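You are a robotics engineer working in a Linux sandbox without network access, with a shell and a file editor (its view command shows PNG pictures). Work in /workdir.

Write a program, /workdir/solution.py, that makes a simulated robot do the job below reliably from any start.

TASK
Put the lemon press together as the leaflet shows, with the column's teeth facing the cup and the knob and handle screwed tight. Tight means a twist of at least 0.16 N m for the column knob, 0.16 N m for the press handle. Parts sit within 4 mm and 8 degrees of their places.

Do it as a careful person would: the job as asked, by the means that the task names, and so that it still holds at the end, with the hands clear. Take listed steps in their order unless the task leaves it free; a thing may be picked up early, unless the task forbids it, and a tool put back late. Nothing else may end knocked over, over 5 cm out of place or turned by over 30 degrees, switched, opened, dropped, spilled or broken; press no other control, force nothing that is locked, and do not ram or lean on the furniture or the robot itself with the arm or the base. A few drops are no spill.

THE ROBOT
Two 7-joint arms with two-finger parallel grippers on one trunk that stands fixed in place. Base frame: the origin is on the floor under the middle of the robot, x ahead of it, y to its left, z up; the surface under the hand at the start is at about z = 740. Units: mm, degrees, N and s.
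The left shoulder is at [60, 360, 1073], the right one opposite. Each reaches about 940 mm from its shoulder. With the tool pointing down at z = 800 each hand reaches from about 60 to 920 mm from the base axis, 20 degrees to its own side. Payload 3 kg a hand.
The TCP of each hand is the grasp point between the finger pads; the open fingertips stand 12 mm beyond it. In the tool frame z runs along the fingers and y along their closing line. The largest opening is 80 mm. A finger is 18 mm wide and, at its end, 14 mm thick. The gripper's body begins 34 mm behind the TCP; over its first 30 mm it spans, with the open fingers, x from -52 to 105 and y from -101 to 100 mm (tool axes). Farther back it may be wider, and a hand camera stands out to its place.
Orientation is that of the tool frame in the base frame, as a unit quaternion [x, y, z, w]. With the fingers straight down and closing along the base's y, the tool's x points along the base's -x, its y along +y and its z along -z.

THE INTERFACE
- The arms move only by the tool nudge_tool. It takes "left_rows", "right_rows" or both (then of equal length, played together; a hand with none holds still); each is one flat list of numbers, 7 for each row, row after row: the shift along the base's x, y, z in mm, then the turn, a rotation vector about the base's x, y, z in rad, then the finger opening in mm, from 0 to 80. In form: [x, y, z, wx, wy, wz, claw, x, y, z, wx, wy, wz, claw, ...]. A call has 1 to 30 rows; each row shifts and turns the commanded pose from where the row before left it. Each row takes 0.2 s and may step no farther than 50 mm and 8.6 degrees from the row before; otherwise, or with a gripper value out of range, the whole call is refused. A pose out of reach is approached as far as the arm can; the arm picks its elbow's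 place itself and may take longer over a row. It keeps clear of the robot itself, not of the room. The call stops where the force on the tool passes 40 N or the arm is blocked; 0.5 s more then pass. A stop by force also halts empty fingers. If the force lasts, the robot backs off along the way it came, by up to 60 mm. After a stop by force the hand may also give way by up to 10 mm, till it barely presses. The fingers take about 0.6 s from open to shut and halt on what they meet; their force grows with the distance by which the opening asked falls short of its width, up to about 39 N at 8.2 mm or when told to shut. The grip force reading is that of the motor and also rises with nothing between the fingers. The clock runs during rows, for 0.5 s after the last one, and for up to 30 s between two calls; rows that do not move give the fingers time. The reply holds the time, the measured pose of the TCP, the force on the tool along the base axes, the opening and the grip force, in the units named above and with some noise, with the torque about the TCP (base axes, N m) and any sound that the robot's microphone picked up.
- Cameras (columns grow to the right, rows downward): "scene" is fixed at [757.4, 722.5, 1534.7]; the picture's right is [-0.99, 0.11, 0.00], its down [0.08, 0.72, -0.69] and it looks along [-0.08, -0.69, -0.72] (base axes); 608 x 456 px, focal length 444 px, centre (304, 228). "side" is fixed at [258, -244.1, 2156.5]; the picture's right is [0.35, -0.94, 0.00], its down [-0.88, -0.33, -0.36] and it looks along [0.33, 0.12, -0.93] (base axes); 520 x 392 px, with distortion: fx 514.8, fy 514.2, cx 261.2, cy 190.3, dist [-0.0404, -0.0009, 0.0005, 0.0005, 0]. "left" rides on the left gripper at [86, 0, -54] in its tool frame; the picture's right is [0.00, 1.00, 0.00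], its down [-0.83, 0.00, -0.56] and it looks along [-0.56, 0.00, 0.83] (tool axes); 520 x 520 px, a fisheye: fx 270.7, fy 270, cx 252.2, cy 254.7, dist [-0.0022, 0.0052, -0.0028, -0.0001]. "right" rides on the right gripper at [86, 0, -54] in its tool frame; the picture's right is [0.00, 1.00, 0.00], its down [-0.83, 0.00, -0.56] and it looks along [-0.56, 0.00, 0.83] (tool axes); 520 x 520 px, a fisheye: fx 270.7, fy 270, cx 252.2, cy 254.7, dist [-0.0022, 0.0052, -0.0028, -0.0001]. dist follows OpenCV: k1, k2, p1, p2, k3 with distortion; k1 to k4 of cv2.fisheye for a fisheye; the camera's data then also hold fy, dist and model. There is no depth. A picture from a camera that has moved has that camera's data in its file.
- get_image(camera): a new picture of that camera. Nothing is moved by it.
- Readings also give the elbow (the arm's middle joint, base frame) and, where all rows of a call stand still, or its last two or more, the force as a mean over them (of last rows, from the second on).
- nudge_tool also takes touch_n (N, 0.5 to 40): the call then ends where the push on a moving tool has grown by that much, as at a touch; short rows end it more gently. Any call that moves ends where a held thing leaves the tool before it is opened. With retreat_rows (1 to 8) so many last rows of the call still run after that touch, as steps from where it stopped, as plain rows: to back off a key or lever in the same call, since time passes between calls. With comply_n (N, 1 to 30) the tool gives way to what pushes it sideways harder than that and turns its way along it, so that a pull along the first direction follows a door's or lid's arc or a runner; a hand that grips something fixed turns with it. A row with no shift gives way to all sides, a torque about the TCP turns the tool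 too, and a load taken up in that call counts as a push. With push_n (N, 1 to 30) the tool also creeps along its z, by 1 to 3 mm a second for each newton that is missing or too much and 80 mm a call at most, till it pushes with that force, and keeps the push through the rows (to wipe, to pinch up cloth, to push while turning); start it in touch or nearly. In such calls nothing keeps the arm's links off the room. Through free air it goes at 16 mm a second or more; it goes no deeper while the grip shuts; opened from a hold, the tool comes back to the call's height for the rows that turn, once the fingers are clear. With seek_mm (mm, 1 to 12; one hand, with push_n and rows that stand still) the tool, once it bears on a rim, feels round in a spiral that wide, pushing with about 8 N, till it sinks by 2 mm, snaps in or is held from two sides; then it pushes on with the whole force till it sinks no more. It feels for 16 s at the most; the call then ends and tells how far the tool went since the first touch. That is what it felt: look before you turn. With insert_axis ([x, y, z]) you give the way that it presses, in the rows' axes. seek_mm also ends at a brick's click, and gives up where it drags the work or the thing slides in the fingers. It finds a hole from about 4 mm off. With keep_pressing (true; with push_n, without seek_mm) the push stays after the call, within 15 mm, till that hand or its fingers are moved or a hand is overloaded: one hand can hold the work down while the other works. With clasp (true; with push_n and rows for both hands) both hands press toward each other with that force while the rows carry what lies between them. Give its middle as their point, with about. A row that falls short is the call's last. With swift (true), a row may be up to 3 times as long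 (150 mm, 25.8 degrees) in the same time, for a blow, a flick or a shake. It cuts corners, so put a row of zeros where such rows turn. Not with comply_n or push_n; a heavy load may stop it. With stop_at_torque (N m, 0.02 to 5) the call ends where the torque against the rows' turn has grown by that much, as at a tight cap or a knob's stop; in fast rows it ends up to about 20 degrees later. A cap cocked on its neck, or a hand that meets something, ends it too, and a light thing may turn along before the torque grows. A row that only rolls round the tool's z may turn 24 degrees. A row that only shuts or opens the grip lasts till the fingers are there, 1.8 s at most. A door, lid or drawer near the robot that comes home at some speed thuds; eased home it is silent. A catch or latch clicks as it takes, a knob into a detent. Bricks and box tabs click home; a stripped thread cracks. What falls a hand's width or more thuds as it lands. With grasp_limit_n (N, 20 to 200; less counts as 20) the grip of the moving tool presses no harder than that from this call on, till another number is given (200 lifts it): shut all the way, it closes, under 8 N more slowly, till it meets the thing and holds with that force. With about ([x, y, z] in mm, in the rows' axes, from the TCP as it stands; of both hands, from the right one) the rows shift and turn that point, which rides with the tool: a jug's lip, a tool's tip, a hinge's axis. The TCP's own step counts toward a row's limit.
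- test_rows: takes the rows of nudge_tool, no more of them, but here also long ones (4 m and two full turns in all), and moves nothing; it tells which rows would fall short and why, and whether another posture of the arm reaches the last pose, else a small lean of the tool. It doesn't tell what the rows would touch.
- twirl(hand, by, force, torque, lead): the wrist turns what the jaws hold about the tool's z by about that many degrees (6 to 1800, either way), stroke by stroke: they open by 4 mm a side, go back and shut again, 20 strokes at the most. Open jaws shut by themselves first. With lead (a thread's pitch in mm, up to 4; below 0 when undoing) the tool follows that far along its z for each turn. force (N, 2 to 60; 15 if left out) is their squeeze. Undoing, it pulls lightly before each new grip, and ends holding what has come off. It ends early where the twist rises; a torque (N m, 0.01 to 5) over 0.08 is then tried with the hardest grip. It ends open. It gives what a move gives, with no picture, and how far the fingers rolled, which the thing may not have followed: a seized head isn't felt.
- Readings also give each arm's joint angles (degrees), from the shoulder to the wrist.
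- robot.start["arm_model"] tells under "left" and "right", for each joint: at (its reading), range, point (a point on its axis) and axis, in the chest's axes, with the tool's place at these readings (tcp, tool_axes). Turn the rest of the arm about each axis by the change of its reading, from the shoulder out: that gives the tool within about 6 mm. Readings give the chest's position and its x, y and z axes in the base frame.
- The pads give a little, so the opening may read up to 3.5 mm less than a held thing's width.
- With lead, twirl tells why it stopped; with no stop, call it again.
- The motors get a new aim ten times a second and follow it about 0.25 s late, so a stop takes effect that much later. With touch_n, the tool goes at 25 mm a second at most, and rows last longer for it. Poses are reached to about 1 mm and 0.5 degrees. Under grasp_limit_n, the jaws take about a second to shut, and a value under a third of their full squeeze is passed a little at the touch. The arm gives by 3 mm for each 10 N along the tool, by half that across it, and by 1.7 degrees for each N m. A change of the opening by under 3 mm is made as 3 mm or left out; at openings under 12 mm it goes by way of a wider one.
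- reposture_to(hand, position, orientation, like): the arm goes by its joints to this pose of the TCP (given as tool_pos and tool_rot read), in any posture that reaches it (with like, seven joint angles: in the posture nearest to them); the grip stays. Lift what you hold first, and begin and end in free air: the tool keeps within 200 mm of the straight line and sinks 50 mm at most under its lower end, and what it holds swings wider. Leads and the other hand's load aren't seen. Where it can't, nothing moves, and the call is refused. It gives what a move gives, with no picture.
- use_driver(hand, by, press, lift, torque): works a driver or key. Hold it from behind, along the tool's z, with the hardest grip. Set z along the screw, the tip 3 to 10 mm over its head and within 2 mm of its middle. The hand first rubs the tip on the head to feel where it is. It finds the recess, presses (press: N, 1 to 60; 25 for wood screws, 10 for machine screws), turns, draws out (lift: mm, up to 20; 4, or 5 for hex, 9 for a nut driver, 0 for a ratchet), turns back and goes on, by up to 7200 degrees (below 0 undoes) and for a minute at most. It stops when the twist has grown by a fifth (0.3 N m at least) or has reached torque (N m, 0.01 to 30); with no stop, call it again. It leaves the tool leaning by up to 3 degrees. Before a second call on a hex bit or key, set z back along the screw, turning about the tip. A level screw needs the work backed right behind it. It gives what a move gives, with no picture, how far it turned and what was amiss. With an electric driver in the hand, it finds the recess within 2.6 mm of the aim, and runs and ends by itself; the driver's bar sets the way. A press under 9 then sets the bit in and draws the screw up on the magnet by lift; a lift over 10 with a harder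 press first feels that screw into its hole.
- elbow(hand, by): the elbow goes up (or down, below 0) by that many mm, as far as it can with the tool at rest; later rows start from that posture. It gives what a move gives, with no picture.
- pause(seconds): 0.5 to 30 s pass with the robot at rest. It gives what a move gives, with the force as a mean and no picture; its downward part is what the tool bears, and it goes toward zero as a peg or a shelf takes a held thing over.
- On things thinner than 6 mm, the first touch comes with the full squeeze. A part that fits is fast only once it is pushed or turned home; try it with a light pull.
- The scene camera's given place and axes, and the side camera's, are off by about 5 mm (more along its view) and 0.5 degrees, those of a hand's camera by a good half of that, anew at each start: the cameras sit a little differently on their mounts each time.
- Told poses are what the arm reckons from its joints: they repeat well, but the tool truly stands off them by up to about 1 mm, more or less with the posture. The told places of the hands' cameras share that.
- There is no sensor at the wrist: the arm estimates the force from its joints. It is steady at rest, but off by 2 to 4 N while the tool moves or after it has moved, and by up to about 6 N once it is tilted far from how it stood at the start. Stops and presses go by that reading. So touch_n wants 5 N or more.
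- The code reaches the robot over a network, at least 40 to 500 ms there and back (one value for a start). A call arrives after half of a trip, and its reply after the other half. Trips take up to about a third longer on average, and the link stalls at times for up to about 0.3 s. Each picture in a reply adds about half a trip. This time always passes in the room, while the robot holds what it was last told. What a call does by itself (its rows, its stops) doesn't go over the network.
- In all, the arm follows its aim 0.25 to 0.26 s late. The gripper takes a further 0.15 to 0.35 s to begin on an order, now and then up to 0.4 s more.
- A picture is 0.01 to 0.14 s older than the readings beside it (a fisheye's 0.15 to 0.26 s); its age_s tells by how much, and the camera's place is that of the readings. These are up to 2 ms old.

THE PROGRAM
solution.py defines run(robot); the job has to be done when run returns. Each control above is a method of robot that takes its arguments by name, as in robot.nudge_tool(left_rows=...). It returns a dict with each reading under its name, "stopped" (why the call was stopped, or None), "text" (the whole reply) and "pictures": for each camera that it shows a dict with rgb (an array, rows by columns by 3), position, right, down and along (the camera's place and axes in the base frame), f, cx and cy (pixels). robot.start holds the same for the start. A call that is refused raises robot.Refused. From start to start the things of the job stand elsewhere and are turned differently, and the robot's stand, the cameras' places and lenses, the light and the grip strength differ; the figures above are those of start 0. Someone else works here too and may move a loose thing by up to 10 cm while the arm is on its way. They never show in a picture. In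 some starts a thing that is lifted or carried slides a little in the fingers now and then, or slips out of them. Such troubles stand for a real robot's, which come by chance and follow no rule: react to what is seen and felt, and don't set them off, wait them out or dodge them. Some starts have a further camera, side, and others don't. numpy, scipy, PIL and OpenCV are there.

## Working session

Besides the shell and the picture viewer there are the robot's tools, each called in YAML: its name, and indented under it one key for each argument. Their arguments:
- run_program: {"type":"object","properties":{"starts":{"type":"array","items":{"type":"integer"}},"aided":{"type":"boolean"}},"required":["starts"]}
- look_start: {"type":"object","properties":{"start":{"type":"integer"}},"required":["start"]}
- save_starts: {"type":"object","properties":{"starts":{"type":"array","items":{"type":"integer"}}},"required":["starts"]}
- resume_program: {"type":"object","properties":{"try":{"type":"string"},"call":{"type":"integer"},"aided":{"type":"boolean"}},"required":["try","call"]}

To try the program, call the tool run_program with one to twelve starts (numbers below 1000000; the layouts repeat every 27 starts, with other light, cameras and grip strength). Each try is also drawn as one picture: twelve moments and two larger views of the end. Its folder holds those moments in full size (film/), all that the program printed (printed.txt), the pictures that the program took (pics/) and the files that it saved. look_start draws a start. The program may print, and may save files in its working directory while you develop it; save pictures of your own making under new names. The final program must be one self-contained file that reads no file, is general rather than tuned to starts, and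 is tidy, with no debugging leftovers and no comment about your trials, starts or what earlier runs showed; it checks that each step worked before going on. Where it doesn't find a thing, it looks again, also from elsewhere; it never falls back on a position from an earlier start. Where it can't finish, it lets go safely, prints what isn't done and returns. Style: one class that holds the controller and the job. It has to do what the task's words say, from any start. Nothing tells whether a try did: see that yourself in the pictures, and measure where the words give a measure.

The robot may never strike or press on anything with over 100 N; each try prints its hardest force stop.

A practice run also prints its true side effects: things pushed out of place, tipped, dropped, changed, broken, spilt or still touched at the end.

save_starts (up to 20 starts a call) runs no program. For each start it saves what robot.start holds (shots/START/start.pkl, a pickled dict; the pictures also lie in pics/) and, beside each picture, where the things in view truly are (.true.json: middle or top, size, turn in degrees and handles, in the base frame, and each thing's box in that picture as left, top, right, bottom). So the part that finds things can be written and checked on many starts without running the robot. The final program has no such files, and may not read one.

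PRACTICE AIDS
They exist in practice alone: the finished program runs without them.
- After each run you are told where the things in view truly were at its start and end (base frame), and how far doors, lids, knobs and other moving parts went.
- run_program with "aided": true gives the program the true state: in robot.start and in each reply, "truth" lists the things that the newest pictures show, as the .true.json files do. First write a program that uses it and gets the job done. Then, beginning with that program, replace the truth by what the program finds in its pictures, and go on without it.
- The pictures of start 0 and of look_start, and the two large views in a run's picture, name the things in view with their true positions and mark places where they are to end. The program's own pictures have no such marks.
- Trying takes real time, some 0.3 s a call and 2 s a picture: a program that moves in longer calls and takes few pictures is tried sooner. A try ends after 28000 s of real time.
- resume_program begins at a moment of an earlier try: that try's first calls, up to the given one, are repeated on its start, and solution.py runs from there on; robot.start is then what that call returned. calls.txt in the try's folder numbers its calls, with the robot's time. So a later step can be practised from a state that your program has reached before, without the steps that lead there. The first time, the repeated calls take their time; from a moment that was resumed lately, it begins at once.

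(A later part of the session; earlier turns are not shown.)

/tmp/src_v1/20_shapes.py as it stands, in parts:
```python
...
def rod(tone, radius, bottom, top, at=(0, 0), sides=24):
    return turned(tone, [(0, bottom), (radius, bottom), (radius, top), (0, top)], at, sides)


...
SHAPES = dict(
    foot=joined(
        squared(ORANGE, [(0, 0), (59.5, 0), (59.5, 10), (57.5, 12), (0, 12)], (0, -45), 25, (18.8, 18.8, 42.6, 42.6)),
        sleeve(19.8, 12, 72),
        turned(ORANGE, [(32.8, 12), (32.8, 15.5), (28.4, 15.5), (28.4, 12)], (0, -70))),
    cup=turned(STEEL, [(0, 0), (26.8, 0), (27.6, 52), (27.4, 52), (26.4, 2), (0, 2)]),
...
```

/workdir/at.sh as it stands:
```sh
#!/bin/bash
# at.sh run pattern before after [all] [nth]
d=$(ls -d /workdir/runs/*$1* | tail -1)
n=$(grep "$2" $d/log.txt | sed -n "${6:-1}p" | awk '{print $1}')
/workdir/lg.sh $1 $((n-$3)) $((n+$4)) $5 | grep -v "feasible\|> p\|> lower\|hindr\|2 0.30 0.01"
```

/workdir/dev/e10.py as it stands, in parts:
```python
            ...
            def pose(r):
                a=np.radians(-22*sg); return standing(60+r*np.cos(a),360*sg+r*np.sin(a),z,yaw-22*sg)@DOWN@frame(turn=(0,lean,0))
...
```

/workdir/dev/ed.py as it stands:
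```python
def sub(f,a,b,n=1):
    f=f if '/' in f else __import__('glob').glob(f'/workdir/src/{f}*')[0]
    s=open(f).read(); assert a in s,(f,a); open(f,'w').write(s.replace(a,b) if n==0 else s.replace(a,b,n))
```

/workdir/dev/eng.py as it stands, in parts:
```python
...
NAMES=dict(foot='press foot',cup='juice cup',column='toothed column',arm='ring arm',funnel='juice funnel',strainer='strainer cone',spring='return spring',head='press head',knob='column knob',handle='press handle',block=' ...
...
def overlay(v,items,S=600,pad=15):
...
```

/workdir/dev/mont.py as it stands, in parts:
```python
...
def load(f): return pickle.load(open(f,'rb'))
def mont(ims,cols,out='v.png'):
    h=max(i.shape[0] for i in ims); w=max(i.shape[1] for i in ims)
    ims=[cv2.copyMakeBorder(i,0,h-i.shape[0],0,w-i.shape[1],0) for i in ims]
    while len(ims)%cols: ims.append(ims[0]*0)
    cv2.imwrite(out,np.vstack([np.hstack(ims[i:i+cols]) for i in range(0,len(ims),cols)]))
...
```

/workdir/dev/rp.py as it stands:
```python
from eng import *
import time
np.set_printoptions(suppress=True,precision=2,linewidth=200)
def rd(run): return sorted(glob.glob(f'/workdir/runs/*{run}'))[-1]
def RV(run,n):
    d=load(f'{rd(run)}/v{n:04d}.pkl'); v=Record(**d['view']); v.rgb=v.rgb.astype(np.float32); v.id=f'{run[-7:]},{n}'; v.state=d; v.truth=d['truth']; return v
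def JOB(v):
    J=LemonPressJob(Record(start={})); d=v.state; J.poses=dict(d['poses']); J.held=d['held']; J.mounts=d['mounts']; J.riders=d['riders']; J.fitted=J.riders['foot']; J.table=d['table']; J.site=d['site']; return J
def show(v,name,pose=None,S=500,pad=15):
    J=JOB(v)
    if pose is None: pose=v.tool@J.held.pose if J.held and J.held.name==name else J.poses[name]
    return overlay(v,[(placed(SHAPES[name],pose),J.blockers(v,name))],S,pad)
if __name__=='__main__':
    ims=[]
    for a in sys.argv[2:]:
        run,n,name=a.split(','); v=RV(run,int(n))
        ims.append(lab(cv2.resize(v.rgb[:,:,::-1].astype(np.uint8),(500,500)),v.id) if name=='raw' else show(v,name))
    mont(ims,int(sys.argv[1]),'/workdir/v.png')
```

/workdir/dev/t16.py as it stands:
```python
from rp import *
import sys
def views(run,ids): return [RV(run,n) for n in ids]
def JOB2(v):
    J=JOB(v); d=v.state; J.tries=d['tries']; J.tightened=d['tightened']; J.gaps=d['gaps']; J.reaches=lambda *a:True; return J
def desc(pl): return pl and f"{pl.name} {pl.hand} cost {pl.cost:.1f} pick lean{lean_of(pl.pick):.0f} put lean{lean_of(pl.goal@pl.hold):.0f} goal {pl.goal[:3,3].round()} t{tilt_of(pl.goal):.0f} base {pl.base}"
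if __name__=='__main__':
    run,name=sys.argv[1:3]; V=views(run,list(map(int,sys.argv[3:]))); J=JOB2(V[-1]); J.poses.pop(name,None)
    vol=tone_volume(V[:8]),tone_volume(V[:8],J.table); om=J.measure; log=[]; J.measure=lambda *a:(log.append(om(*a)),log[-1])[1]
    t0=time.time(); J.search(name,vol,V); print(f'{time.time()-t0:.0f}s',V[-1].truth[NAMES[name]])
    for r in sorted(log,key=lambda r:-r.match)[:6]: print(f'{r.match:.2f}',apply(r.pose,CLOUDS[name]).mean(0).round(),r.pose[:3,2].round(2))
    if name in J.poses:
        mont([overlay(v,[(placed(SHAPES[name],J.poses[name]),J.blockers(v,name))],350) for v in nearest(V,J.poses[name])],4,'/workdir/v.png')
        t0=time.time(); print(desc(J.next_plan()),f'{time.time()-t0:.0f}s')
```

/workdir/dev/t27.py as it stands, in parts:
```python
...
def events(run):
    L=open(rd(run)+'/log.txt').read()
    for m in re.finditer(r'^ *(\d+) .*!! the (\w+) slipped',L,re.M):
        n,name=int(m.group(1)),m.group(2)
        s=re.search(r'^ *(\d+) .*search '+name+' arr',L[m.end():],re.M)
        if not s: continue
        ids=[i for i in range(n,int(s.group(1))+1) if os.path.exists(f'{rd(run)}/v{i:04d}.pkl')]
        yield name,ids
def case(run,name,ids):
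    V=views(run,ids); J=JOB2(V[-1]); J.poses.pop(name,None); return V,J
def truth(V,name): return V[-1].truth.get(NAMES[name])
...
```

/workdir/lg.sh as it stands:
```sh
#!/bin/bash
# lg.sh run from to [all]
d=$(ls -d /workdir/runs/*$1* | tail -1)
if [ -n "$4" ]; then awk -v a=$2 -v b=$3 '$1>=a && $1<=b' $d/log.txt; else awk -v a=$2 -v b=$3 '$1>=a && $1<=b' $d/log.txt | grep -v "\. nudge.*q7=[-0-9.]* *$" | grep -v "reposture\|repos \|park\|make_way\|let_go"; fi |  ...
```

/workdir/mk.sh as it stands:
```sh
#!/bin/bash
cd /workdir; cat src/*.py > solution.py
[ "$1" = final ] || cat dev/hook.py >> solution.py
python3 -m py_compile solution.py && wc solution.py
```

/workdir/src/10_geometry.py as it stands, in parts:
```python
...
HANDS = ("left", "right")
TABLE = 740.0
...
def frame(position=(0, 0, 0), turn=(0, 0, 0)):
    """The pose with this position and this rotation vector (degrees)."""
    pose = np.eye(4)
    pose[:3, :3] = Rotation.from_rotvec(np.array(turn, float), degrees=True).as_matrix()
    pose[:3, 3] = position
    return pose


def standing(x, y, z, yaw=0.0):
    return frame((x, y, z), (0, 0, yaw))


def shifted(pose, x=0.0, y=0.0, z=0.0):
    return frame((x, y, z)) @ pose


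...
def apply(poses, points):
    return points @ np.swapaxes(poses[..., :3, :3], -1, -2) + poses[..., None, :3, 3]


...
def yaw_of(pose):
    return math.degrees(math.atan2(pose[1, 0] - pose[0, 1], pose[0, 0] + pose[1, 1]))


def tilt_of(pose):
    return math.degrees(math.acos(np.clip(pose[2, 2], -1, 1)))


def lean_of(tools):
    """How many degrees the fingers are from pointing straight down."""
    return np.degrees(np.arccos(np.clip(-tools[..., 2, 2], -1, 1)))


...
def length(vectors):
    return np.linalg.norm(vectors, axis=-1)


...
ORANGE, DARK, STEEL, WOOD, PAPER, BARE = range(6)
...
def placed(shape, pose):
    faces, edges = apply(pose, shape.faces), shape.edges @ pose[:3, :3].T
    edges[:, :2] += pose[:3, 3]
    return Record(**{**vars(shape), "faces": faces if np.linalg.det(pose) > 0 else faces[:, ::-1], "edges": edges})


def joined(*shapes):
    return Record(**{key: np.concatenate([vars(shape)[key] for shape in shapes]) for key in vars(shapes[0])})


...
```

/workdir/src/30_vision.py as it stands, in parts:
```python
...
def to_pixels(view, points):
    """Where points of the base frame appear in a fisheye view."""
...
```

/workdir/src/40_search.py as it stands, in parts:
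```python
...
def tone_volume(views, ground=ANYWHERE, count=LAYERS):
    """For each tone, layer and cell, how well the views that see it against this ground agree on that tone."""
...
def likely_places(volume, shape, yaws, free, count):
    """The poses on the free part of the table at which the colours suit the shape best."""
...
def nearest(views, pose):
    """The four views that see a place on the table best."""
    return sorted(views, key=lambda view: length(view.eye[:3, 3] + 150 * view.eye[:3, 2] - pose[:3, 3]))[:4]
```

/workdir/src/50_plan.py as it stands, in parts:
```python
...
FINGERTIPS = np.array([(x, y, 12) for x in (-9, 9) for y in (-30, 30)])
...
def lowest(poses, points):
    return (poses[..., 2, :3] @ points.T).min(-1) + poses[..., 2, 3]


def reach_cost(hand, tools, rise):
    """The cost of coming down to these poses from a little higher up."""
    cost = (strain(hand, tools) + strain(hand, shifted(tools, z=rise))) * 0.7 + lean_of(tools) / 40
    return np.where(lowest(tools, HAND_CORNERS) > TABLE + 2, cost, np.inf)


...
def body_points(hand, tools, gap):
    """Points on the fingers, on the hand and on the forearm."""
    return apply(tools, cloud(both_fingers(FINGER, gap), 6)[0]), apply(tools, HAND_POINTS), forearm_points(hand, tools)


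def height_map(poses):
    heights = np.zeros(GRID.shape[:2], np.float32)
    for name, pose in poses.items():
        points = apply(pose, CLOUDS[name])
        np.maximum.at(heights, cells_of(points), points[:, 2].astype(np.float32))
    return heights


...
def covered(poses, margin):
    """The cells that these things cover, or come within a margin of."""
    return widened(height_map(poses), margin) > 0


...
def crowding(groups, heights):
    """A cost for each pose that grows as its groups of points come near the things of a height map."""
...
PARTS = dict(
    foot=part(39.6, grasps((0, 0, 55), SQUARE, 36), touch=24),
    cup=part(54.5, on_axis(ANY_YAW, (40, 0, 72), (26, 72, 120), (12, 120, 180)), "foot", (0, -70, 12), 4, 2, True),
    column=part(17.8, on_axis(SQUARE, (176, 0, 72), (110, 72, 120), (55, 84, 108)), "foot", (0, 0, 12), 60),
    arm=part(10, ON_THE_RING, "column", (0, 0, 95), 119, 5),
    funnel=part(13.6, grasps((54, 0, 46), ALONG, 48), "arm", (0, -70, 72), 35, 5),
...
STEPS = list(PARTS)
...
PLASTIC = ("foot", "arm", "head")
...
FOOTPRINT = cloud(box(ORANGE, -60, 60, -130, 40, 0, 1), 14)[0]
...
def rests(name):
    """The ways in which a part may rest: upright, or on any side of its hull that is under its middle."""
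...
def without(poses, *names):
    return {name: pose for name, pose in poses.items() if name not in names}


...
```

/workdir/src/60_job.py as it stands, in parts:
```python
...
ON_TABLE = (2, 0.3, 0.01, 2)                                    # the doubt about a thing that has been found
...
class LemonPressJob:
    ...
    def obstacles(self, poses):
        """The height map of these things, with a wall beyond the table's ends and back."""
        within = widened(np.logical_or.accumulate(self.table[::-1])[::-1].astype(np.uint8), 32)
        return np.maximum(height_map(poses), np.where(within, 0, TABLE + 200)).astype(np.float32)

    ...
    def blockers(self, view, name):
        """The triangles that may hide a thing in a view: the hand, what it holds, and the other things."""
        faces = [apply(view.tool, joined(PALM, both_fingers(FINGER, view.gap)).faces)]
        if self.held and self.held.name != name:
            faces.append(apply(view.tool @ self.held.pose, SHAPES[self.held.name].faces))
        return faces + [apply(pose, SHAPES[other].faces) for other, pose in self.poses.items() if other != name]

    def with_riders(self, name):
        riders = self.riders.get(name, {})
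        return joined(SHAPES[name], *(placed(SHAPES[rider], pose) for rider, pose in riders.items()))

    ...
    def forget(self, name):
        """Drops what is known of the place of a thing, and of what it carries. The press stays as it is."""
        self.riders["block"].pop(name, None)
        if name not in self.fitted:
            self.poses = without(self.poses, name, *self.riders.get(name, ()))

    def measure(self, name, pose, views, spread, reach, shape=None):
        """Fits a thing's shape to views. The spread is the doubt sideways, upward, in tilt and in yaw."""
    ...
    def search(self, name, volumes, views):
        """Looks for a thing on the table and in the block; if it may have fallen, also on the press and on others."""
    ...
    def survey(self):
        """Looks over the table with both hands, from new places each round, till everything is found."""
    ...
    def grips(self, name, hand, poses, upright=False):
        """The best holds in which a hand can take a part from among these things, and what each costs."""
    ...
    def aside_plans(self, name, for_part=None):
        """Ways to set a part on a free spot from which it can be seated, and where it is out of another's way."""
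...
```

```bash
cd /workdir/dev && export OMP_NUM_THREADS=1; cat > t34.py <<'E'
from t16 import *
for n in (216,221,227): 
    t=RV('041_start67',n).truth; print(n,[(k[:6],t[k]['centre'],t[k]['yaw'],t[k]['tilt']) for k in ('press foot','toothed column','ring arm')])
V=views('041_start67',[227,229,231,233,237,239,241,243,246,248,250]); J=JOB2(V[-1]); foot=J.poses['foot']; J.forget('foot')
vol=tone_volume(V[:8]),tone_volume(V[:8],J.table); om=J.measure; log=[]; J.measure=lambda *a:(log.append(om(*a)),log[-1])[1]
J.search('foot',vol,V)
for r in sorted(log,key=lambda r:-r.match)[:6]: print(f'{r.match:.2f}',r.pose[:3,3].round(),yaw_of(r.pose))
print(foot[:3,3],yaw_of(foot))
p=shifted(foot,17.6,13.2,.4)@standing(0,0,0,2)
r=om('foot',p,nearest(V,p),ON_TABLE,6,J.with_riders('foot')); print(r.match)
r=om('foot',p,nearest(V[:8],p),ON_TABLE,6,J.with_riders('foot')); print(r.match)
J.riders['foot']['arm']=PARTS['arm'].seat
r=om('foot',p,nearest(V,p),ON_TABLE,6,J.with_riders('foot')); print(r.match)
mont([overlay(v,[(placed(J.with_riders('foot'),r.pose),J.blockers(v,'foot'))],400) for v in nearest(V,p)],4,'/workdir/v.png')
E
python3 t34.py
cat > t35.py <<'E'
import glob,re,collections
# touches per lowering on a base
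C=collections.defaultdict(list)
for f in sorted(glob.glob('/workdir/runs/03[6-9]*/log.txt')+glob.glob('/workdir/runs/04*/log.txt')):
    L=open(f).read()
    for m in re.finditer(r'> lower <(\w+) .*?goal\([^)]*?,([\d.]+) .*?\n(.*?)(< lower|!!)',L,re.S):
        body=m.group(3)
        if 'locate '+{'cup':'foot','column':'foot','arm':'column','funnel':'arm','strainer':'funnel','spring':'column','head':'column','knob':'column','handle':'head'}.get(m.group(1),'x') not in body: continue
        t=re.findall(r'^ *(\d+) .*nudge . \([^,]*,[^,]*,([\d.]+) .*touch_n',body,re.M)
        C[m.group(1)].append((f.split('/')[-2],t))
for k,v in C.items():
    print(k,len(v),[(r[:3]+r[-3:],t[0][0],[x[1] for x in t]) for r,t in v if len(t)>1])
E
python3 t35.py
```

```text
216 [('press ', [678.0, -14.0, 776.0], 100.0, 0), ('toothe', [633.0, -21.0, 853.0], 100.0, 0), ('ring a', [681.0, -13.0, 981.0], 97.0, 1)]
221 [('press ', [678.0, -14.0, 776.0], 100.0, 0), ('toothe', [633.0, -21.0, 853.0], 99.0, 0), ('ring a', [681.0, -14.0, 908.0], 99.0, 1)]
227 [('press ', [694.0, -1.0, 776.0], 102.0, 0), ('toothe', [650.0, -10.0, 853.0], 101.0, 0), ('ring a', [699.0, -1.0, 848.0], 100.0, 1)]
0.34 [683. -56. 740.] 148.5055827742249
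0.34 [683. -56. 740.] 148.5055827742249
0.34 [683. -56. 740.] 148.46981975002168
0.34 [683. -56. 740.] 148.46981975002168
0.27 [701. -30. 740.] 140.47509539627123
0.27 [701. -30. 740.] 140.47509539627123
[631.8  -21.88 739.59] 99.71775968797012
0.5712596381267802
0.5757475137793329
0.6535281976786156
cup 33 [('039t50', '81', ['813.8', '810.4']), ('040t52', '75', ['796.2', '792.5'])]
column 36 [('039t45', '118', ['1009.8', '950.0']), ('039t50', '130', ['987.9', '929.3']), ('040t54', '159', ['894.6', '919.2', '918.7', '919.6', '898.6', '919.0']), ('041t71', '120', ['940.9', '928.7'])]
arm 29 [('036t27', '149', ['858.3', '849.6']), ('036t31', '146', ['859.1', '850.0']), ('036t38', '188', ['856.9', '849.2']), ('038t27', '145', ['859.6', '849.6']), ('038t31', '156', ['936.4', '858.7', '849.2']), ('038t34', '234', ['857.7', '848.7']), ('039t44', '152', ['857.3', '847.8']), ('039t45', '167', ['858.0', '849.2']), ('039t50', '174', ['858.3', '847.8']), ('039t51', '155', ['945.9', '857.5', '848.4']), ('040t52', '396', ['857.8', '848.1']), ('040t53', '443', ['858.6', '850.5']), ('040t54', '311', ['859.5', '849.2']), ('040t55', '197', ['859.0', '849.4']), ('040t56', '263', ['857.4', '847.5']), ('040t57', '198', ['859.4', '848.9']), ('040t58', '223', ['857.5', '847.8']), ('040t59', '178', ['860.1', '849.6']), ('041t60', '146', ['857.8', '849.4']), ('041t62', '188', ['858.3', '848.3']), ('041t63', '182', ['859.3', '849.0']), ('041t64', '179', ['857.2', '848.2']), ('041t65', '207', ['858.0', '848.9']), ('041t66', '244', ['857.3', '848.2']), ('041t68', '181', ['857.9', '847.8']), ('041t69', '173', ['857.6', '847.7']), ('041t70', '167', ['929.6', '869.9', '933.1', '855.0', '846.2']), ('041t71', '165', ['857.8', '848.4'])]
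funnel 29 []
strainer 32 [('040t53', '1074', ['884.8', '876.7'])]
spring 26 [('041t66', '361', ['944.4', '918.5'])]
head 30 []
knob 29 []
handle 20 []
```

View /workdir/v.png

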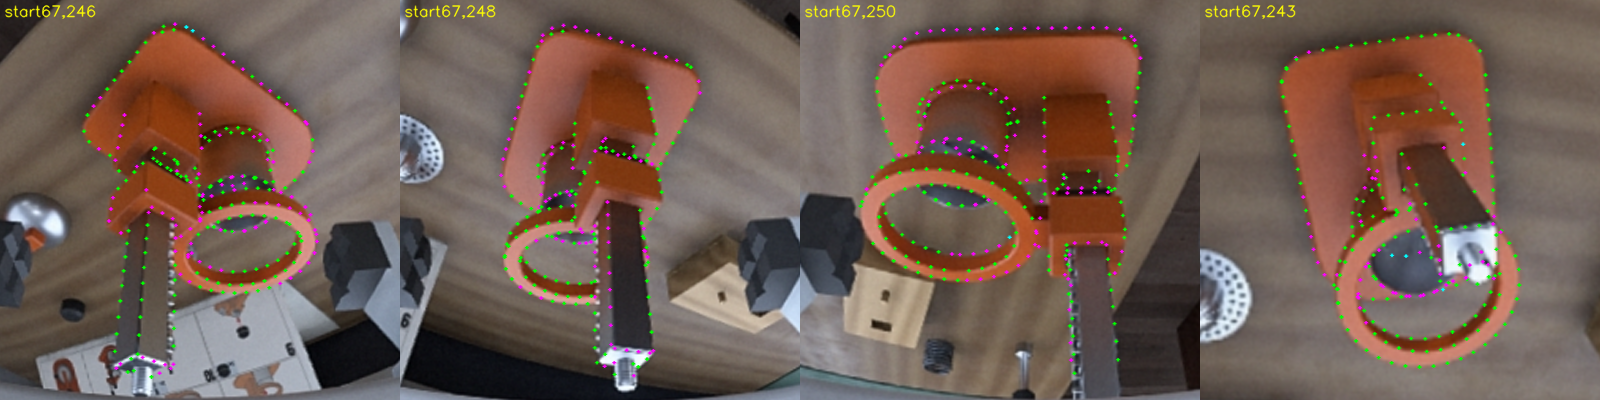

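```bash
cd /workdir/dev && export OMP_NUM_THREADS=1; cat > t36.py <<'E'
from t16 import *
import re
def surveys(pats):
    for pat in pats:
      for d in sorted(glob.glob('/workdir/runs/'+pat)):
        run=os.path.basename(d); L=open(d+'/log.txt').read()
        for m in re.finditer(r'^ *(\d+) [^\n]*> survey.*?^ *(\d+) [^\n]*locate leaflet',L,re.M|re.S):
            a,b=int(m.group(1)),int(m.group(2))
            ids=[i for i in range(a,b+1) if os.path.exists(f'{d}/v{i:04d}.pkl')]
            if len(ids)==11: yield run,ids
if __name__=='__main__':
  k=int(sys.argv[1]); seen=Counter()
  for run,ids in list(surveys(['041*','040*']))[k::2]:
    V=views(run,ids); J=JOB2(V[-1]); n=len(J.fitted); seen[run,n]+=1
    if seen[run,n]>1: continue
    t=V[-1].truth['press foot']; J.forget('foot'); vol=tone_volume(V[:8]),tone_volume(V[:8],J.table)
    free=J.table&~covered(J.poses,4); out=[]
    true=standing(*t['centre'][:2],740,t['yaw'])@frame((0,45,0))
    for shape in (J.with_riders('foot'),SHAPES['foot'],joined(*[placed(SHAPES[x],p) for x,p in {'foot':np.eye(4),**J.fitted}.items() if x in PLASTIC])):
        for v in vol:
            P=likely_places(v,shape,np.arange(0,360,8.),free,6)
            e=[length(apply(p,FOOTPRINT)-apply(true,FOOTPRINT)).mean() for p in P]; out.append(f'{np.argmin(e)}:{min(e):.0f}')
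    print(run[:3],run[-2:],ids[0],n,out,flush=True)
E
(python3 t36.py 0 >/tmp/a0 2>&1 &) ; python3 t36.py 1 >/tmp/a1 2>&1; sleep 15; cat /tmp/a0 /tmp/a1
```

```text
041 61 191 1 ['0:5', '0:5', '0:4', '0:4', '0:4', '0:4']
041 65 122 1 ['0:11', '0:11', '0:0', '0:0', '0:0', '0:0']
041 67 227 2 ['1:46', '1:46', '0:3', '0:3', '0:3', '0:3']
041 68 433 7 ['0:6', '0:6', '0:4', '0:4', '0:4', '0:4']
040 52 122 1 ['0:8', '0:8', '0:5', '0:5', '0:5', '0:5']
040 52 792 8 ['0:4', '0:4', '0:5', '0:5', '0:4', '0:4']
040 53 173 1 ['0:3', '0:3', '0:3', '0:3', '0:3', '0:3']
040 53 595 5 ['0:3', '0:3', '0:3', '0:3', '0:3', '0:3']
040 53 965 8 ['0:3', '0:3', '0:6', '0:6', '0:3', '0:3']
040 54 111 1 ['0:5', '0:5', '0:5', '0:5', '0:5', '0:5']
040 54 427 5 ['0:5', '0:5', '0:5', '0:5', '0:4', '0:4']
040 55 378 6 ['0:5', '0:5', '0:1', '0:1', '0:3', '0:3']
040 56 178 1 ['0:4', '0:4', '0:5', '0:5', '0:5', '0:5']
040 57 116 1 ['0:5', '0:7', '0:5', '0:5', '0:5', '0:5']
040 57 629 8 ['0:5', '0:5', '1:5', '1:5', '0:5', '0:5']
040 58 260 3 ['0:6', '0:6', '0:4', '0:5', '0:4', '0:4']
041 62 140 2 ['0:5', '0:5', '0:5', '0:5', '0:5', '0:5']
041 65 376 4 ['5:45', '5:45', '1:0', '1:0', '0:0', '0:0']
041 68 313 5 ['0:5', '0:5', '0:4', '0:4', '0:4', '0:4']
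041 71 298 5 ['0:6', '0:6', '0:4', '0:4', '0:4', '0:4']
040 52 196 1 ['0:8', '0:8', '0:5', '0:5', '0:5', '0:5']
040 53 130 1 ['0:3', '0:3', '0:3', '0:3', '0:3', '0:3']
040 53 554 5 ['0:3', '0:3', '0:3', '0:3', '0:3', '0:3']
040 53 677 6 ['0:3', '0:3', '0:6', '0:6', '0:3', '0:3']
040 54 224 1 ['0:6', '0:6', '0:5', '0:5', '0:5', '0:5']
040 55 338 6 ['0:5', '0:5', '0:1', '0:1', '0:3', '0:3']
040 56 454 7 ['0:5', '0:5', '1:5', '1:5', '0:5', '0:5']
040 57 317 5 ['0:5', '0:5', '0:5', '0:5', '0:5', '0:5']
040 58 105 1 ['0:5', '0:5', '0:4', '0:4', '0:4', '0:4']
040 59 135 2 ['0:6', '0:6', '0:4', '0:4', '0:4', '0:4']
040 59 627 8 ['0:5', '0:5', '0:4', '0:4', '0:4', '0:4']
```

```bash
cd /workdir/dev && export OMP_NUM_THREADS=1; python3 - <<'E'
from ed import sub
sub('20','''LIDDED = dict(cup=rod(STEEL, 27.6, 0, 52), spring=rod(DARK, 17.6, 0, 34))''','''PLAIN = dict(cup=rod(STEEL, 27.6, 0, 52), spring=rod(DARK, 17.6, 0, 34), foot=SHAPES["foot"])    # to seek by colour''')
sub('60','LIDDED.get','PLAIN.get')
E
../mk.sh; cat > t37.py <<'E'
from t27 import *
run,name=sys.argv[1:3]
ids=[i for n,i in events(run) if n==name][-1]
V,J=case(run,name,ids); vol=tone_volume(V[:8]),tone_volume(V[:8],J.table); J.search(name,vol,V)
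import pickle; pickle.dump((J.poses,J.riders,J.table,J.site,J.tries),open(f'/tmp/st_{run}.pkl','wb'))
p=J.poses[name]; print(p.round(2))
ims=[overlay(v,[(placed(SHAPES[name],p),J.blockers(v,name))],400,80) for v in nearest(V,p)]
mont(ims,4,'/workdir/v.png')
for hand in HANDS:
    spec=PARTS[name]; picks=p@spec.holds; lifts=np.maximum(TABLE+2-lowest(picks,FINGERTIPS),0); picks[:,2,3]+=lifts
    rc=reach_cost(hand,picks,60); ok=(lifts<9)&(abs(picks[:,2,1])<.25)&(lean_of(picks)<52)
    g=body_points(hand,picks[ok],spec.opening); cr=crowding(g,J.obstacles(without(J.poses,name))); own=crowding(g[1:],height_map({name:p}))
    print(hand,len(picks),ok.sum(),np.isfinite(rc[ok]).sum(),[(int(l),round(r,1),round(c,1),round(o,1),round(f)) for l,r,c,o,f in zip(lean_of(picks[ok]),rc[ok].tolist(),cr.tolist(),own.tolist(),lifts[ok].tolist()) if np.isfinite(r)][:30])
    print(len(J.grips(name,hand,J.poses)[0]))
print(len(J.aside_plans(name)))
E
python3 t37.py 041_start68 knob;  python3 t37.py 041_start61 column
```

```text
 1598 10064 85429 solution.pyTraceback (most recent call last):
  File "/workdir/dev/t37.py", line 3, in <module>
    ids=[i for n,i in events(run) if n==name][-1]
        ~~~~~~~~~~~~~~~~~~~~~~~~~~~~~~~~~~~~~^^^^
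IndexError: list index out of range
Traceback (most recent call last):
  File "/workdir/dev/t37.py", line 3, in <module>
    ids=[i for n,i in events(run) if n==name][-1]
        ~~~~~~~~~~~~~~~~~~~~~~~~~~~~~~~~~~~~~^^^^
IndexError: list index out of range
```

View /workdir/v.png

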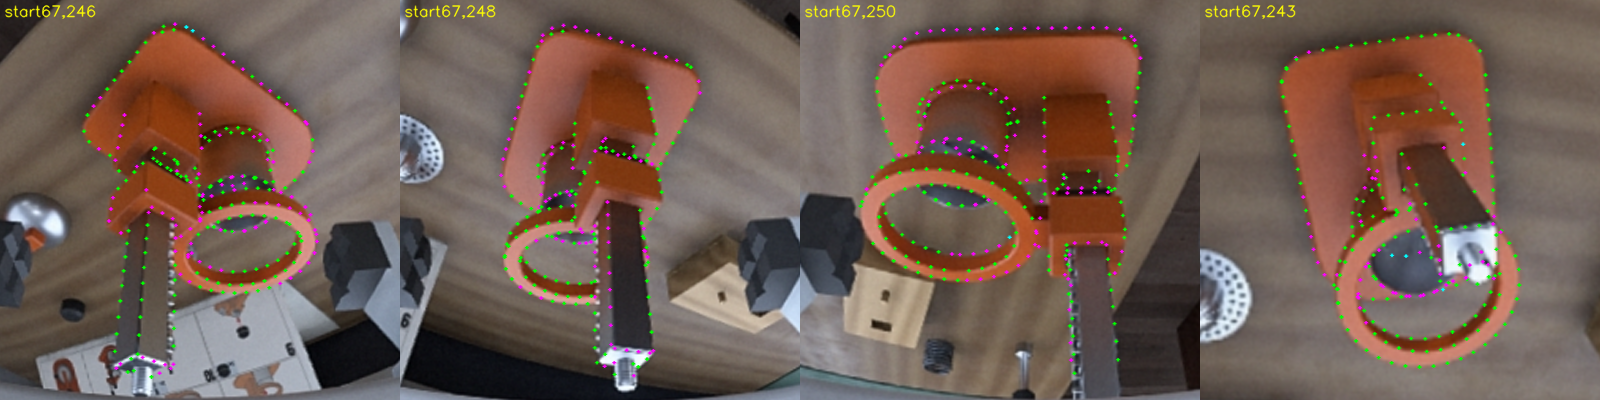

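```bash
cd /workdir/dev && export OMP_NUM_THREADS=1; sed -i "s/+name+' arr'/+name+' .?arr'/" t27.py; python3 t37.py 041_start68 knob; cp ../v.png ../v2.png; python3 t37.py 041_start61 column
```

```text
[[ -1.     0.02   0.02 750.09]
 [  0.02   1.     0.03 -54.26]
 [ -0.02   0.03  -1.   758.3 ]
 [  0.     0.     0.     1.  ]]
left 744 240 43 [(25, 0.6, inf, 0.0, 3), (13, 1.3, inf, 0.0, 2), (24, 0.6, inf, 0.0, 3), (12, 1.0, inf, 0.0, 2), (24, 0.6, inf, 0.0, 3), (12, 0.9, inf, 0.0, 2), (23, 0.6, inf, 0.0, 3), (11, 1.0, inf, 0.0, 2), (23, 0.6, inf, 0.0, 3), (11, 1.2, inf, 0.0, 2), (22, 0.7, inf, 0.0, 3), (10, 1.7, inf, 0.0, 2), (22, 1.5, inf, 0.0, 3), (10, 2.6, inf, 0.0, 2), (21, 3.4, inf, 0.0, 2), (26, 3.7, inf, 0.0, 3), (38, 3.8, inf, 0.0, 3), (13, 2.8, inf, 0.0, 2), (25, 1.7, inf, 0.0, 3), (37, 1.4, inf, 0.0, 3), (13, 1.9, inf, 0.0, 2), (25, 0.8, inf, 0.0, 3), (37, 0.9, inf, 0.0, 3), (13, 1.3, inf, 0.0, 2), (25, 0.6, inf, 0.0, 3), (37, 0.9, inf, 0.0, 4), (12, 1.4, inf, 0.0, 2), (24, 0.8, inf, 0.0, 3), (36, 1.0, inf, 0.0, 4), (12, 2.1, inf, 0.0, 2)]
0
right 744 240 119 [(2, 0.1, inf, 0.0, 1), (11, 2.9, inf, 0.0, 2), (25, 0.6, inf, 0.0, 3), (13, 0.3, inf, 0.0, 2), (2, 0.1, inf, 0.0, 1), (2, 0.1, inf, 0.0, 1), (11, 2.3, inf, 0.0, 2), (24, 0.6, inf, 0.0, 3), (12, 0.3, inf, 0.0, 2), (2, 0.1, inf, 0.0, 1), (2, 0.1, inf, 0.0, 1), (12, 1.5, inf, 0.0, 2), (24, 0.7, inf, 0.0, 3), (12, 0.3, inf, 0.0, 2), (2, 0.1, inf, 0.0, 1), (2, 0.3, inf, 0.0, 1), (12, 0.9, inf, 0.0, 2), (24, 2.8, inf, 0.0, 3), (23, 1.3, inf, 0.0, 3), (11, 0.7, inf, 0.0, 2), (2, 0.3, inf, 0.0, 1), (2, 1.0, inf, 0.0, 1), (13, 1.1, inf, 0.0, 2), (25, 1.5, inf, 0.0, 3), (37, 2.5, inf, 0.0, 4), (23, 2.2, inf, 0.0, 3), (11, 1.5, inf, 0.0, 2), (2, 1.0, inf, 0.0, 1), (2, 2.1, inf, 0.0, 1), (13, 1.9, inf, 0.0, 2)]
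40
0
[[  0.06   0.38   0.92 718.27]
 [ -0.    -0.93   0.38 482.25]
 [  1.    -0.02  -0.05 758.68]
 [  0.     0.     0.     1.  ]]
left 116 22 12 [(3, 1.4, inf, 0.0, 2), (14, 0.9, inf, 0.7, 4), (26, 1.1, inf, 2.7, 5), (26, 0.7, inf, inf, 5), (14, 0.4, inf, 2.7, 4), (3, 0.8, inf, 0.0, 2), (9, 1.0, inf, 0.0, 0), (3, 0.7, inf, 0.0, 0), (14, 0.9, inf, 0.7, 1), (14, 0.4, inf, 0.0, 1), (3, 0.1, inf, 0.0, 0), (9, 0.4, inf, 0.0, 0)]
0
right 116 22 0 []
0
0
```

View /workdir/v.png

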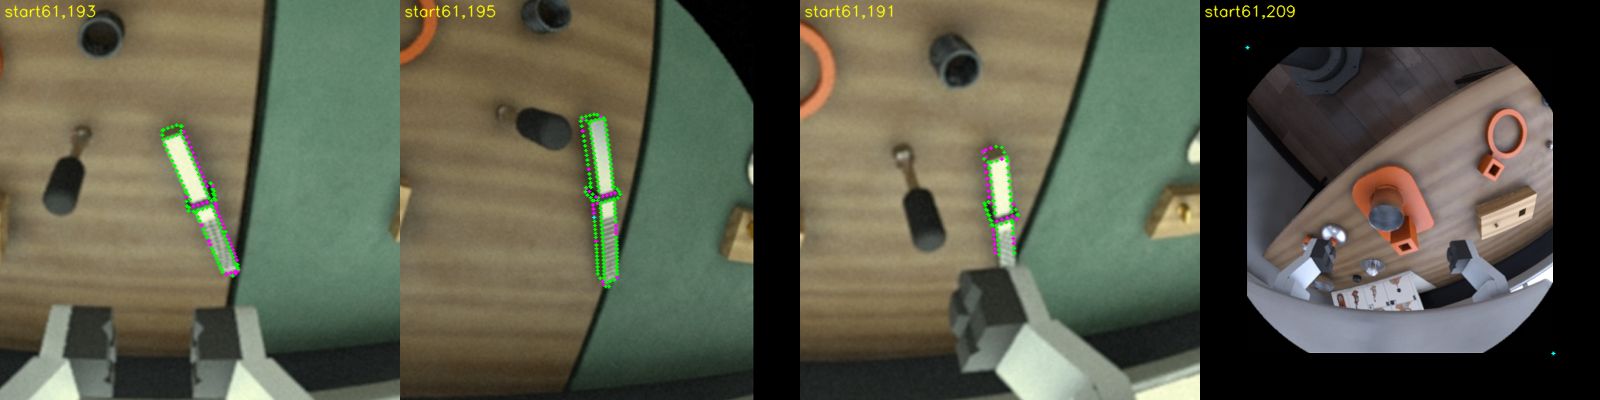

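View /workdir/v2.png

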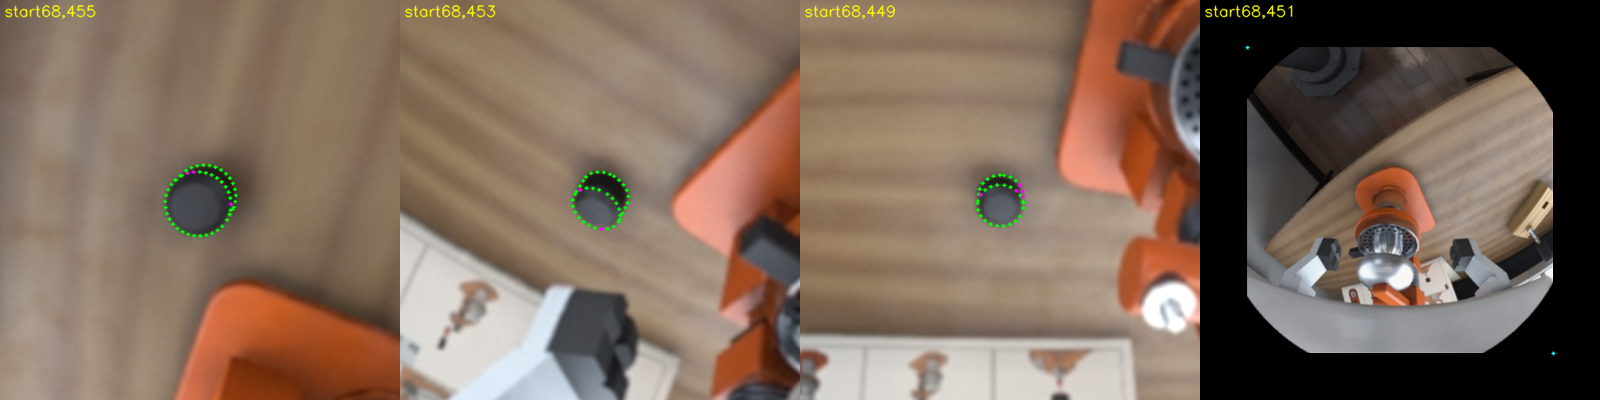

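```bash
cd /workdir/dev && export OMP_NUM_THREADS=1; grep "search knob" ../runs/040_start56/log.txt | tail -1 | cut -c1-200;  cat > t38.py <<'E'
from t27 import *
ims=[]
for run in ('040_start56','041_start68'):
    name='knob'; ids=[i for n,i in events(run) if n==name][-1]
    V,J=case(run,name,ids); t=truth(V,name); print(t); p=standing(*t['centre'][:2],740)
    for v in nearest(V,p):
        c=to_pixels(v,np.array(t['centre'])); im=cv2.getRectSubPix(v.rgb,(60,60),tuple(map(float,c)))
        ims.append(cv2.resize(np.clip(im[:,:,::-1]*1.6,0,255).astype(np.uint8),(300,300),interpolation=cv2.INTER_CUBIC))
    for r in rests(name):
        q=J.measure(name,p@r,nearest(V,p),(8,.1,.01,7),20).pose; q=J.measure(name,q,nearest(V,p),ON_TABLE,6); print(round(tilt_of(r)),round(q.match,2),q.pose[:3,3].round(1),round(tilt_of(q.pose)))
mont(ims,4,'/workdir/v.png')
E
python3 t38.py; grep -l "knob slipped" ../runs/*/log.txt; python3 -c "
import glob,cv2,numpy as np
print([f for f in glob.glob('/workdir/start0/pics/*png')])"
```

```text
 478  908.5   search knob [arr arr] [v454 v456 v458 v460 v464 v466 v468 v470] = None (629.1,-98.4,759.4 y123.9 t179.1) ERR(0.1,-0.6,-0.7 y75) truetilt 180 z740.0 cpu14
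{'name': 'column knob', 'centre': [629.0, -98.0, 750.0], 'size': [30.0, 30.0, 20.0], 'yaw': 49.0, 'tilt': 180, 'foot_top_z': [740.0, 760.0]}
0 0.64 [628.4 -98.4 740.1] 0
180 0.89 [629.1 -98.4 759.4] 179
136 0.51 [621.6 -97.6 761.5] 135
90 0.52 [620.  -97.4 755.2] 90
{'name': 'column knob', 'centre': [751.0, -54.0, 750.0], 'size': [30.0, 30.0, 20.0], 'yaw': -14.0, 'tilt': 0, 'foot_top_z': [740.0, 760.0]}
0 0.77 [750.8 -53.3 740.1] 0
180 0.84 [750.  -54.3 758.6] 178
136 0.53 [742.6 -54.4 761.6] 136
90 0.52 [739.1 -54.5 754.2] 91
../runs/036_start27/log.txt
../runs/039_start51/log.txt
../runs/040_start56/log.txt
../runs/041_start68/log.txt
['/workdir/start0/pics/000_scene.png', '/workdir/start0/pics/000_left.png', '/workdir/start0/pics/000_right.png', '/workdir/start0/pics/000_side.png']
```

View /workdir/v.png

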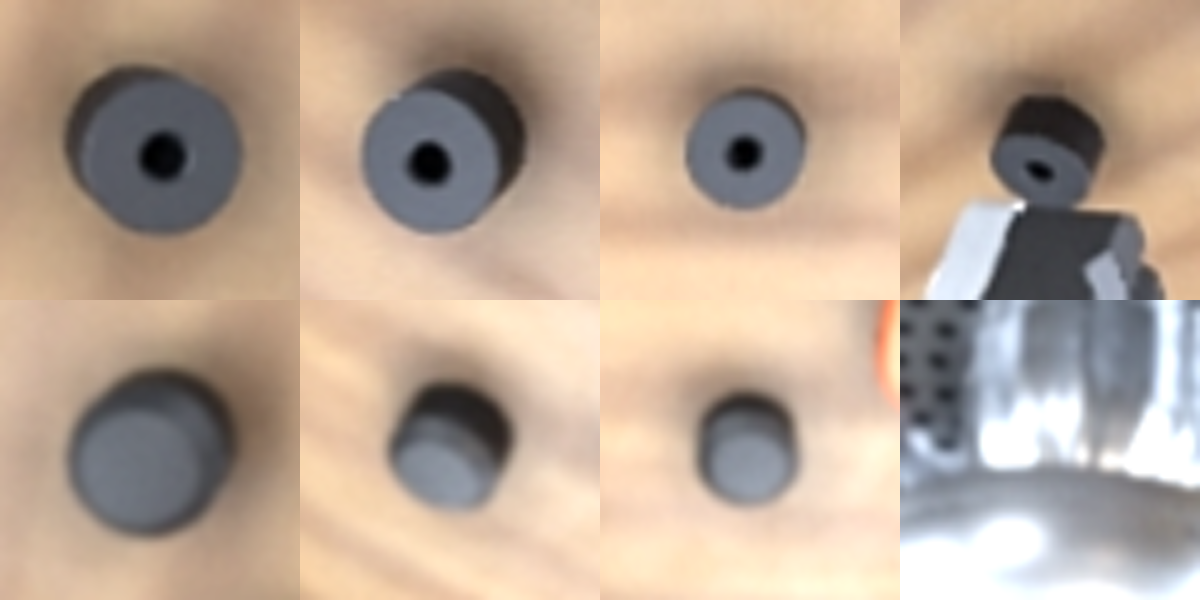

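```bash
cd /workdir/dev && export OMP_NUM_THREADS=1; cat > t39.py <<'E'
from rp import *
import re
rows=[]
for d in sorted(glob.glob('/workdir/runs/0[2-9]*')):
    if not os.path.exists(d+'/log.txt'): continue
    L=open(d+'/log.txt').read(); run=os.path.basename(d)
    for m in re.finditer(r'^ *(\d+) .*!! the (\w+) slipped( .drill)?',L,re.M):
        n,name=int(m.group(1)),m.group(2)
        ids=[i for i in range(n,n+28) if os.path.exists(f'{d}/v{i:04d}.pkl')]
        if not ids: continue
        try: t=load(f'{d}/v{ids[-1]:04d}.pkl')['truth'].get(NAMES[name])
        except Exception: continue
        pre=L[:m.start()]; z=re.findall(r'nudge . \([^,]*,[^,]*,([\d.]+)',pre)[-1]; ph=re.findall(r'> (lift|lower|screw_down|grasp)',pre)[-1]
        k=int(re.findall(r'^ *(\d+) [^\n]*> lift',pre,re.M)[-1])
        if t: rows.append((name,f"{run[:3]}/{run[-2:]}{'D' if m.group(3) else ''} +{n-k} h{float(z)-740:.0f}>z{t['foot_top_z'][0]-740:.0f},t{t['tilt']}"))
for p in STEPS: print(p,' | '.join(r for n,r in rows if n==p))
E
python3 t39.py
```

```text
foot 040/57 +5 h85>z0,t0 | 041/66 +2 h85>z0,t0
cup 031/38 +7 h188>z-10,t91 | 038/36 +5 h120>z-4,t22 | 039/46 +4 h98>z0,t0 | 039/50 +4 h99>z0,t0 | 040/55D +9 h153>z-6,t89
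column 039/46 +9 h265>z-6,t67 | 039/47 +2 h226>z6,t0 | 039/48 +5 h236>z0,t0 | 040/52D +9 h241>z-6,t93 | 040/52 +2 h220>z0,t0 | 040/53 +6 h217>z-5,t86 | 040/53 +5 h97>z-5,t86 | 040/53 +4 h234>z0,t0 | 040/54D +9 h130>z-6,t93 | 040/56D +9 h240>z-6,t93 | 040/57D +9 h240>z-6,t93 | 040/58D +9 h243>z-6,t93 | 041/61 +2 h222>z-6,t93
arm 039/47 +9 h245>z-754,t172 | 041/62 +4 h76>z0,t0 | 041/67 +16 h234>z94,t1
funnel 040/58D +9 h164>z-44,t46
strainer 039/44 +5 h82>z0,t0 | 039/50 +4 h108>z0,t0
spring 039/44 +11 h255>z122,t2 | 039/50 +5 h253>z0,t180 | 040/53 +4 h90>z0,t0 | 040/54D +9 h153>z0,t180 | 040/57D +9 h152>z0,t180 | 040/59D +9 h112>z-3,t90 | 041/71 +4 h90>z0,t0
head 040/53 +5 h220>z0,t0 | 040/53 +2 h60>z0,t0
knob 036/27 +162 h235>z202,t1 | 039/51 +18 h242>z210,t1 | 040/56D +9 h110>z0,t180 | 041/68 +5 h201>z0,t0
handle 036/31 +19 h297>z198,t1 | 036/31 +11 h303>z198,t2 | 039/44 +7 h317>z-741,t90 | 039/45 +4 h162>z-3,t90 | 039/49 +4 h197>z0,t0 | 039/51 +5 h337>z-1,t90 | 040/52D +8 h175>z-4,t90 | 040/53D +8 h165>z-5,t90 | 040/53 +6 h139>z0,t0 | 040/59D +8 h152>z-4,t90
```

```bash
cd /workdir && ls shots | tr '\n' ' '; ls shots/1/pics; python3 - <<'E'
import cv2,glob,numpy as np
fs=[glob.glob(f'/workdir/shots/{i}/pics/*scene.png') for i in range(27)]
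ims=[cv2.resize(cv2.imread(f[0]),(320,240)) for f in fs if f]
while len(ims)%6: ims.append(ims[0]*0)
cv2.imwrite('/workdir/v.png',np.vstack([np.hstack(ims[i:i+6]) for i in range(0,len(ims),6)]))
E
./at.sh 039_start47 "arm slipped" 6 0 all | grep nudge | cut -c1-120;  ./at.sh 039_start44 "handle slipped" 6 0 all | grep nudge | cut -c1-120
```

```text
0 1 10 11 12 13 14 15 16 17 18 19 2 20 21 22 23 24 25 26 3 4 5 6 7 8 9 000_left.json
000_left.png
000_left.true.json
000_right.json
000_right.png
000_right.true.json
000_scene.json
000_scene.png
000_scene.true.json
000_side.json
000_side.png
000_side.true.json
 182 299.2 . nudge l (599.6,197.8,814.7 y-95.1 t0.5) g10.4/42 F[0.3, -0.3, -3.1] T[-0.01, 0.29, 0.15] q7=-74.0 
 183 302.1 . nudge l (621.4,118.9,977.2 y-159.2 t0.8) g10.4/42 F[-0.3, -0.6, -2.6] T[0.31, 0.4, 0.03] q7=-128.9 
 185 304.3 . nudge l (657.6,24.9,983.3 y-159.7 t0.6) g10.4/42 F[1.2, 0.5, -1.3] T[0.01, 0.37, -0.09] q7=-121.7 
 187 306.4 . nudge l (639.8,71.4,985.2 y-159.4 t0.3) g22.2/0 F[1.8, -1.2, 2.8] T[0.1, 0.13, 0.02] q7=-125.2 heard: thud,
 188 307.6 . nudge l (639.8,71.4,985.2 y-159.4 t0.3) g0.0/30 F[1.7, -1.1, 2.8] T[0.1, 0.13, 0.02] q7=-125.2 
 647 1119.8 . nudge l (653.9,250.3,862.2 y14.9 t0.8) g25.2/38 F[-0.2, -1.1, -1.8] T[-0.05, -0.08, -0.16] q7=29.2 
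 649 1121.2 . nudge l (654.0,250.4,899.1 y14.9 t0.8) g25.2/38 F[-0.8, 1.2, -1.4] T[-0.1, -0.1, 0.03] q7=28.5 
 650 1125.2 . nudge l (606.2,12.0,1077.3 y-5.6 t2.8) g25.2/39 F[-0.4, -0.3, -1.1] T[-0.09, -0.06, 0.04] q7=30.4 
 652 1127.6 . nudge l (613.2,94.9,1056.9 y-5.6 t3.3) g37.2/0 F[-0.5, -1.8, -0.1] T[0.1, -0.08, 0.08] q7=22.2 heard: thud
 653 1129.1 . nudge l (613.2,94.9,1056.9 y-5.6 t3.3) g0.0/29 F[-0.6, -1.7, 0.0] T[0.08, -0.09, 0.09] q7=22.2 heard: thud
```

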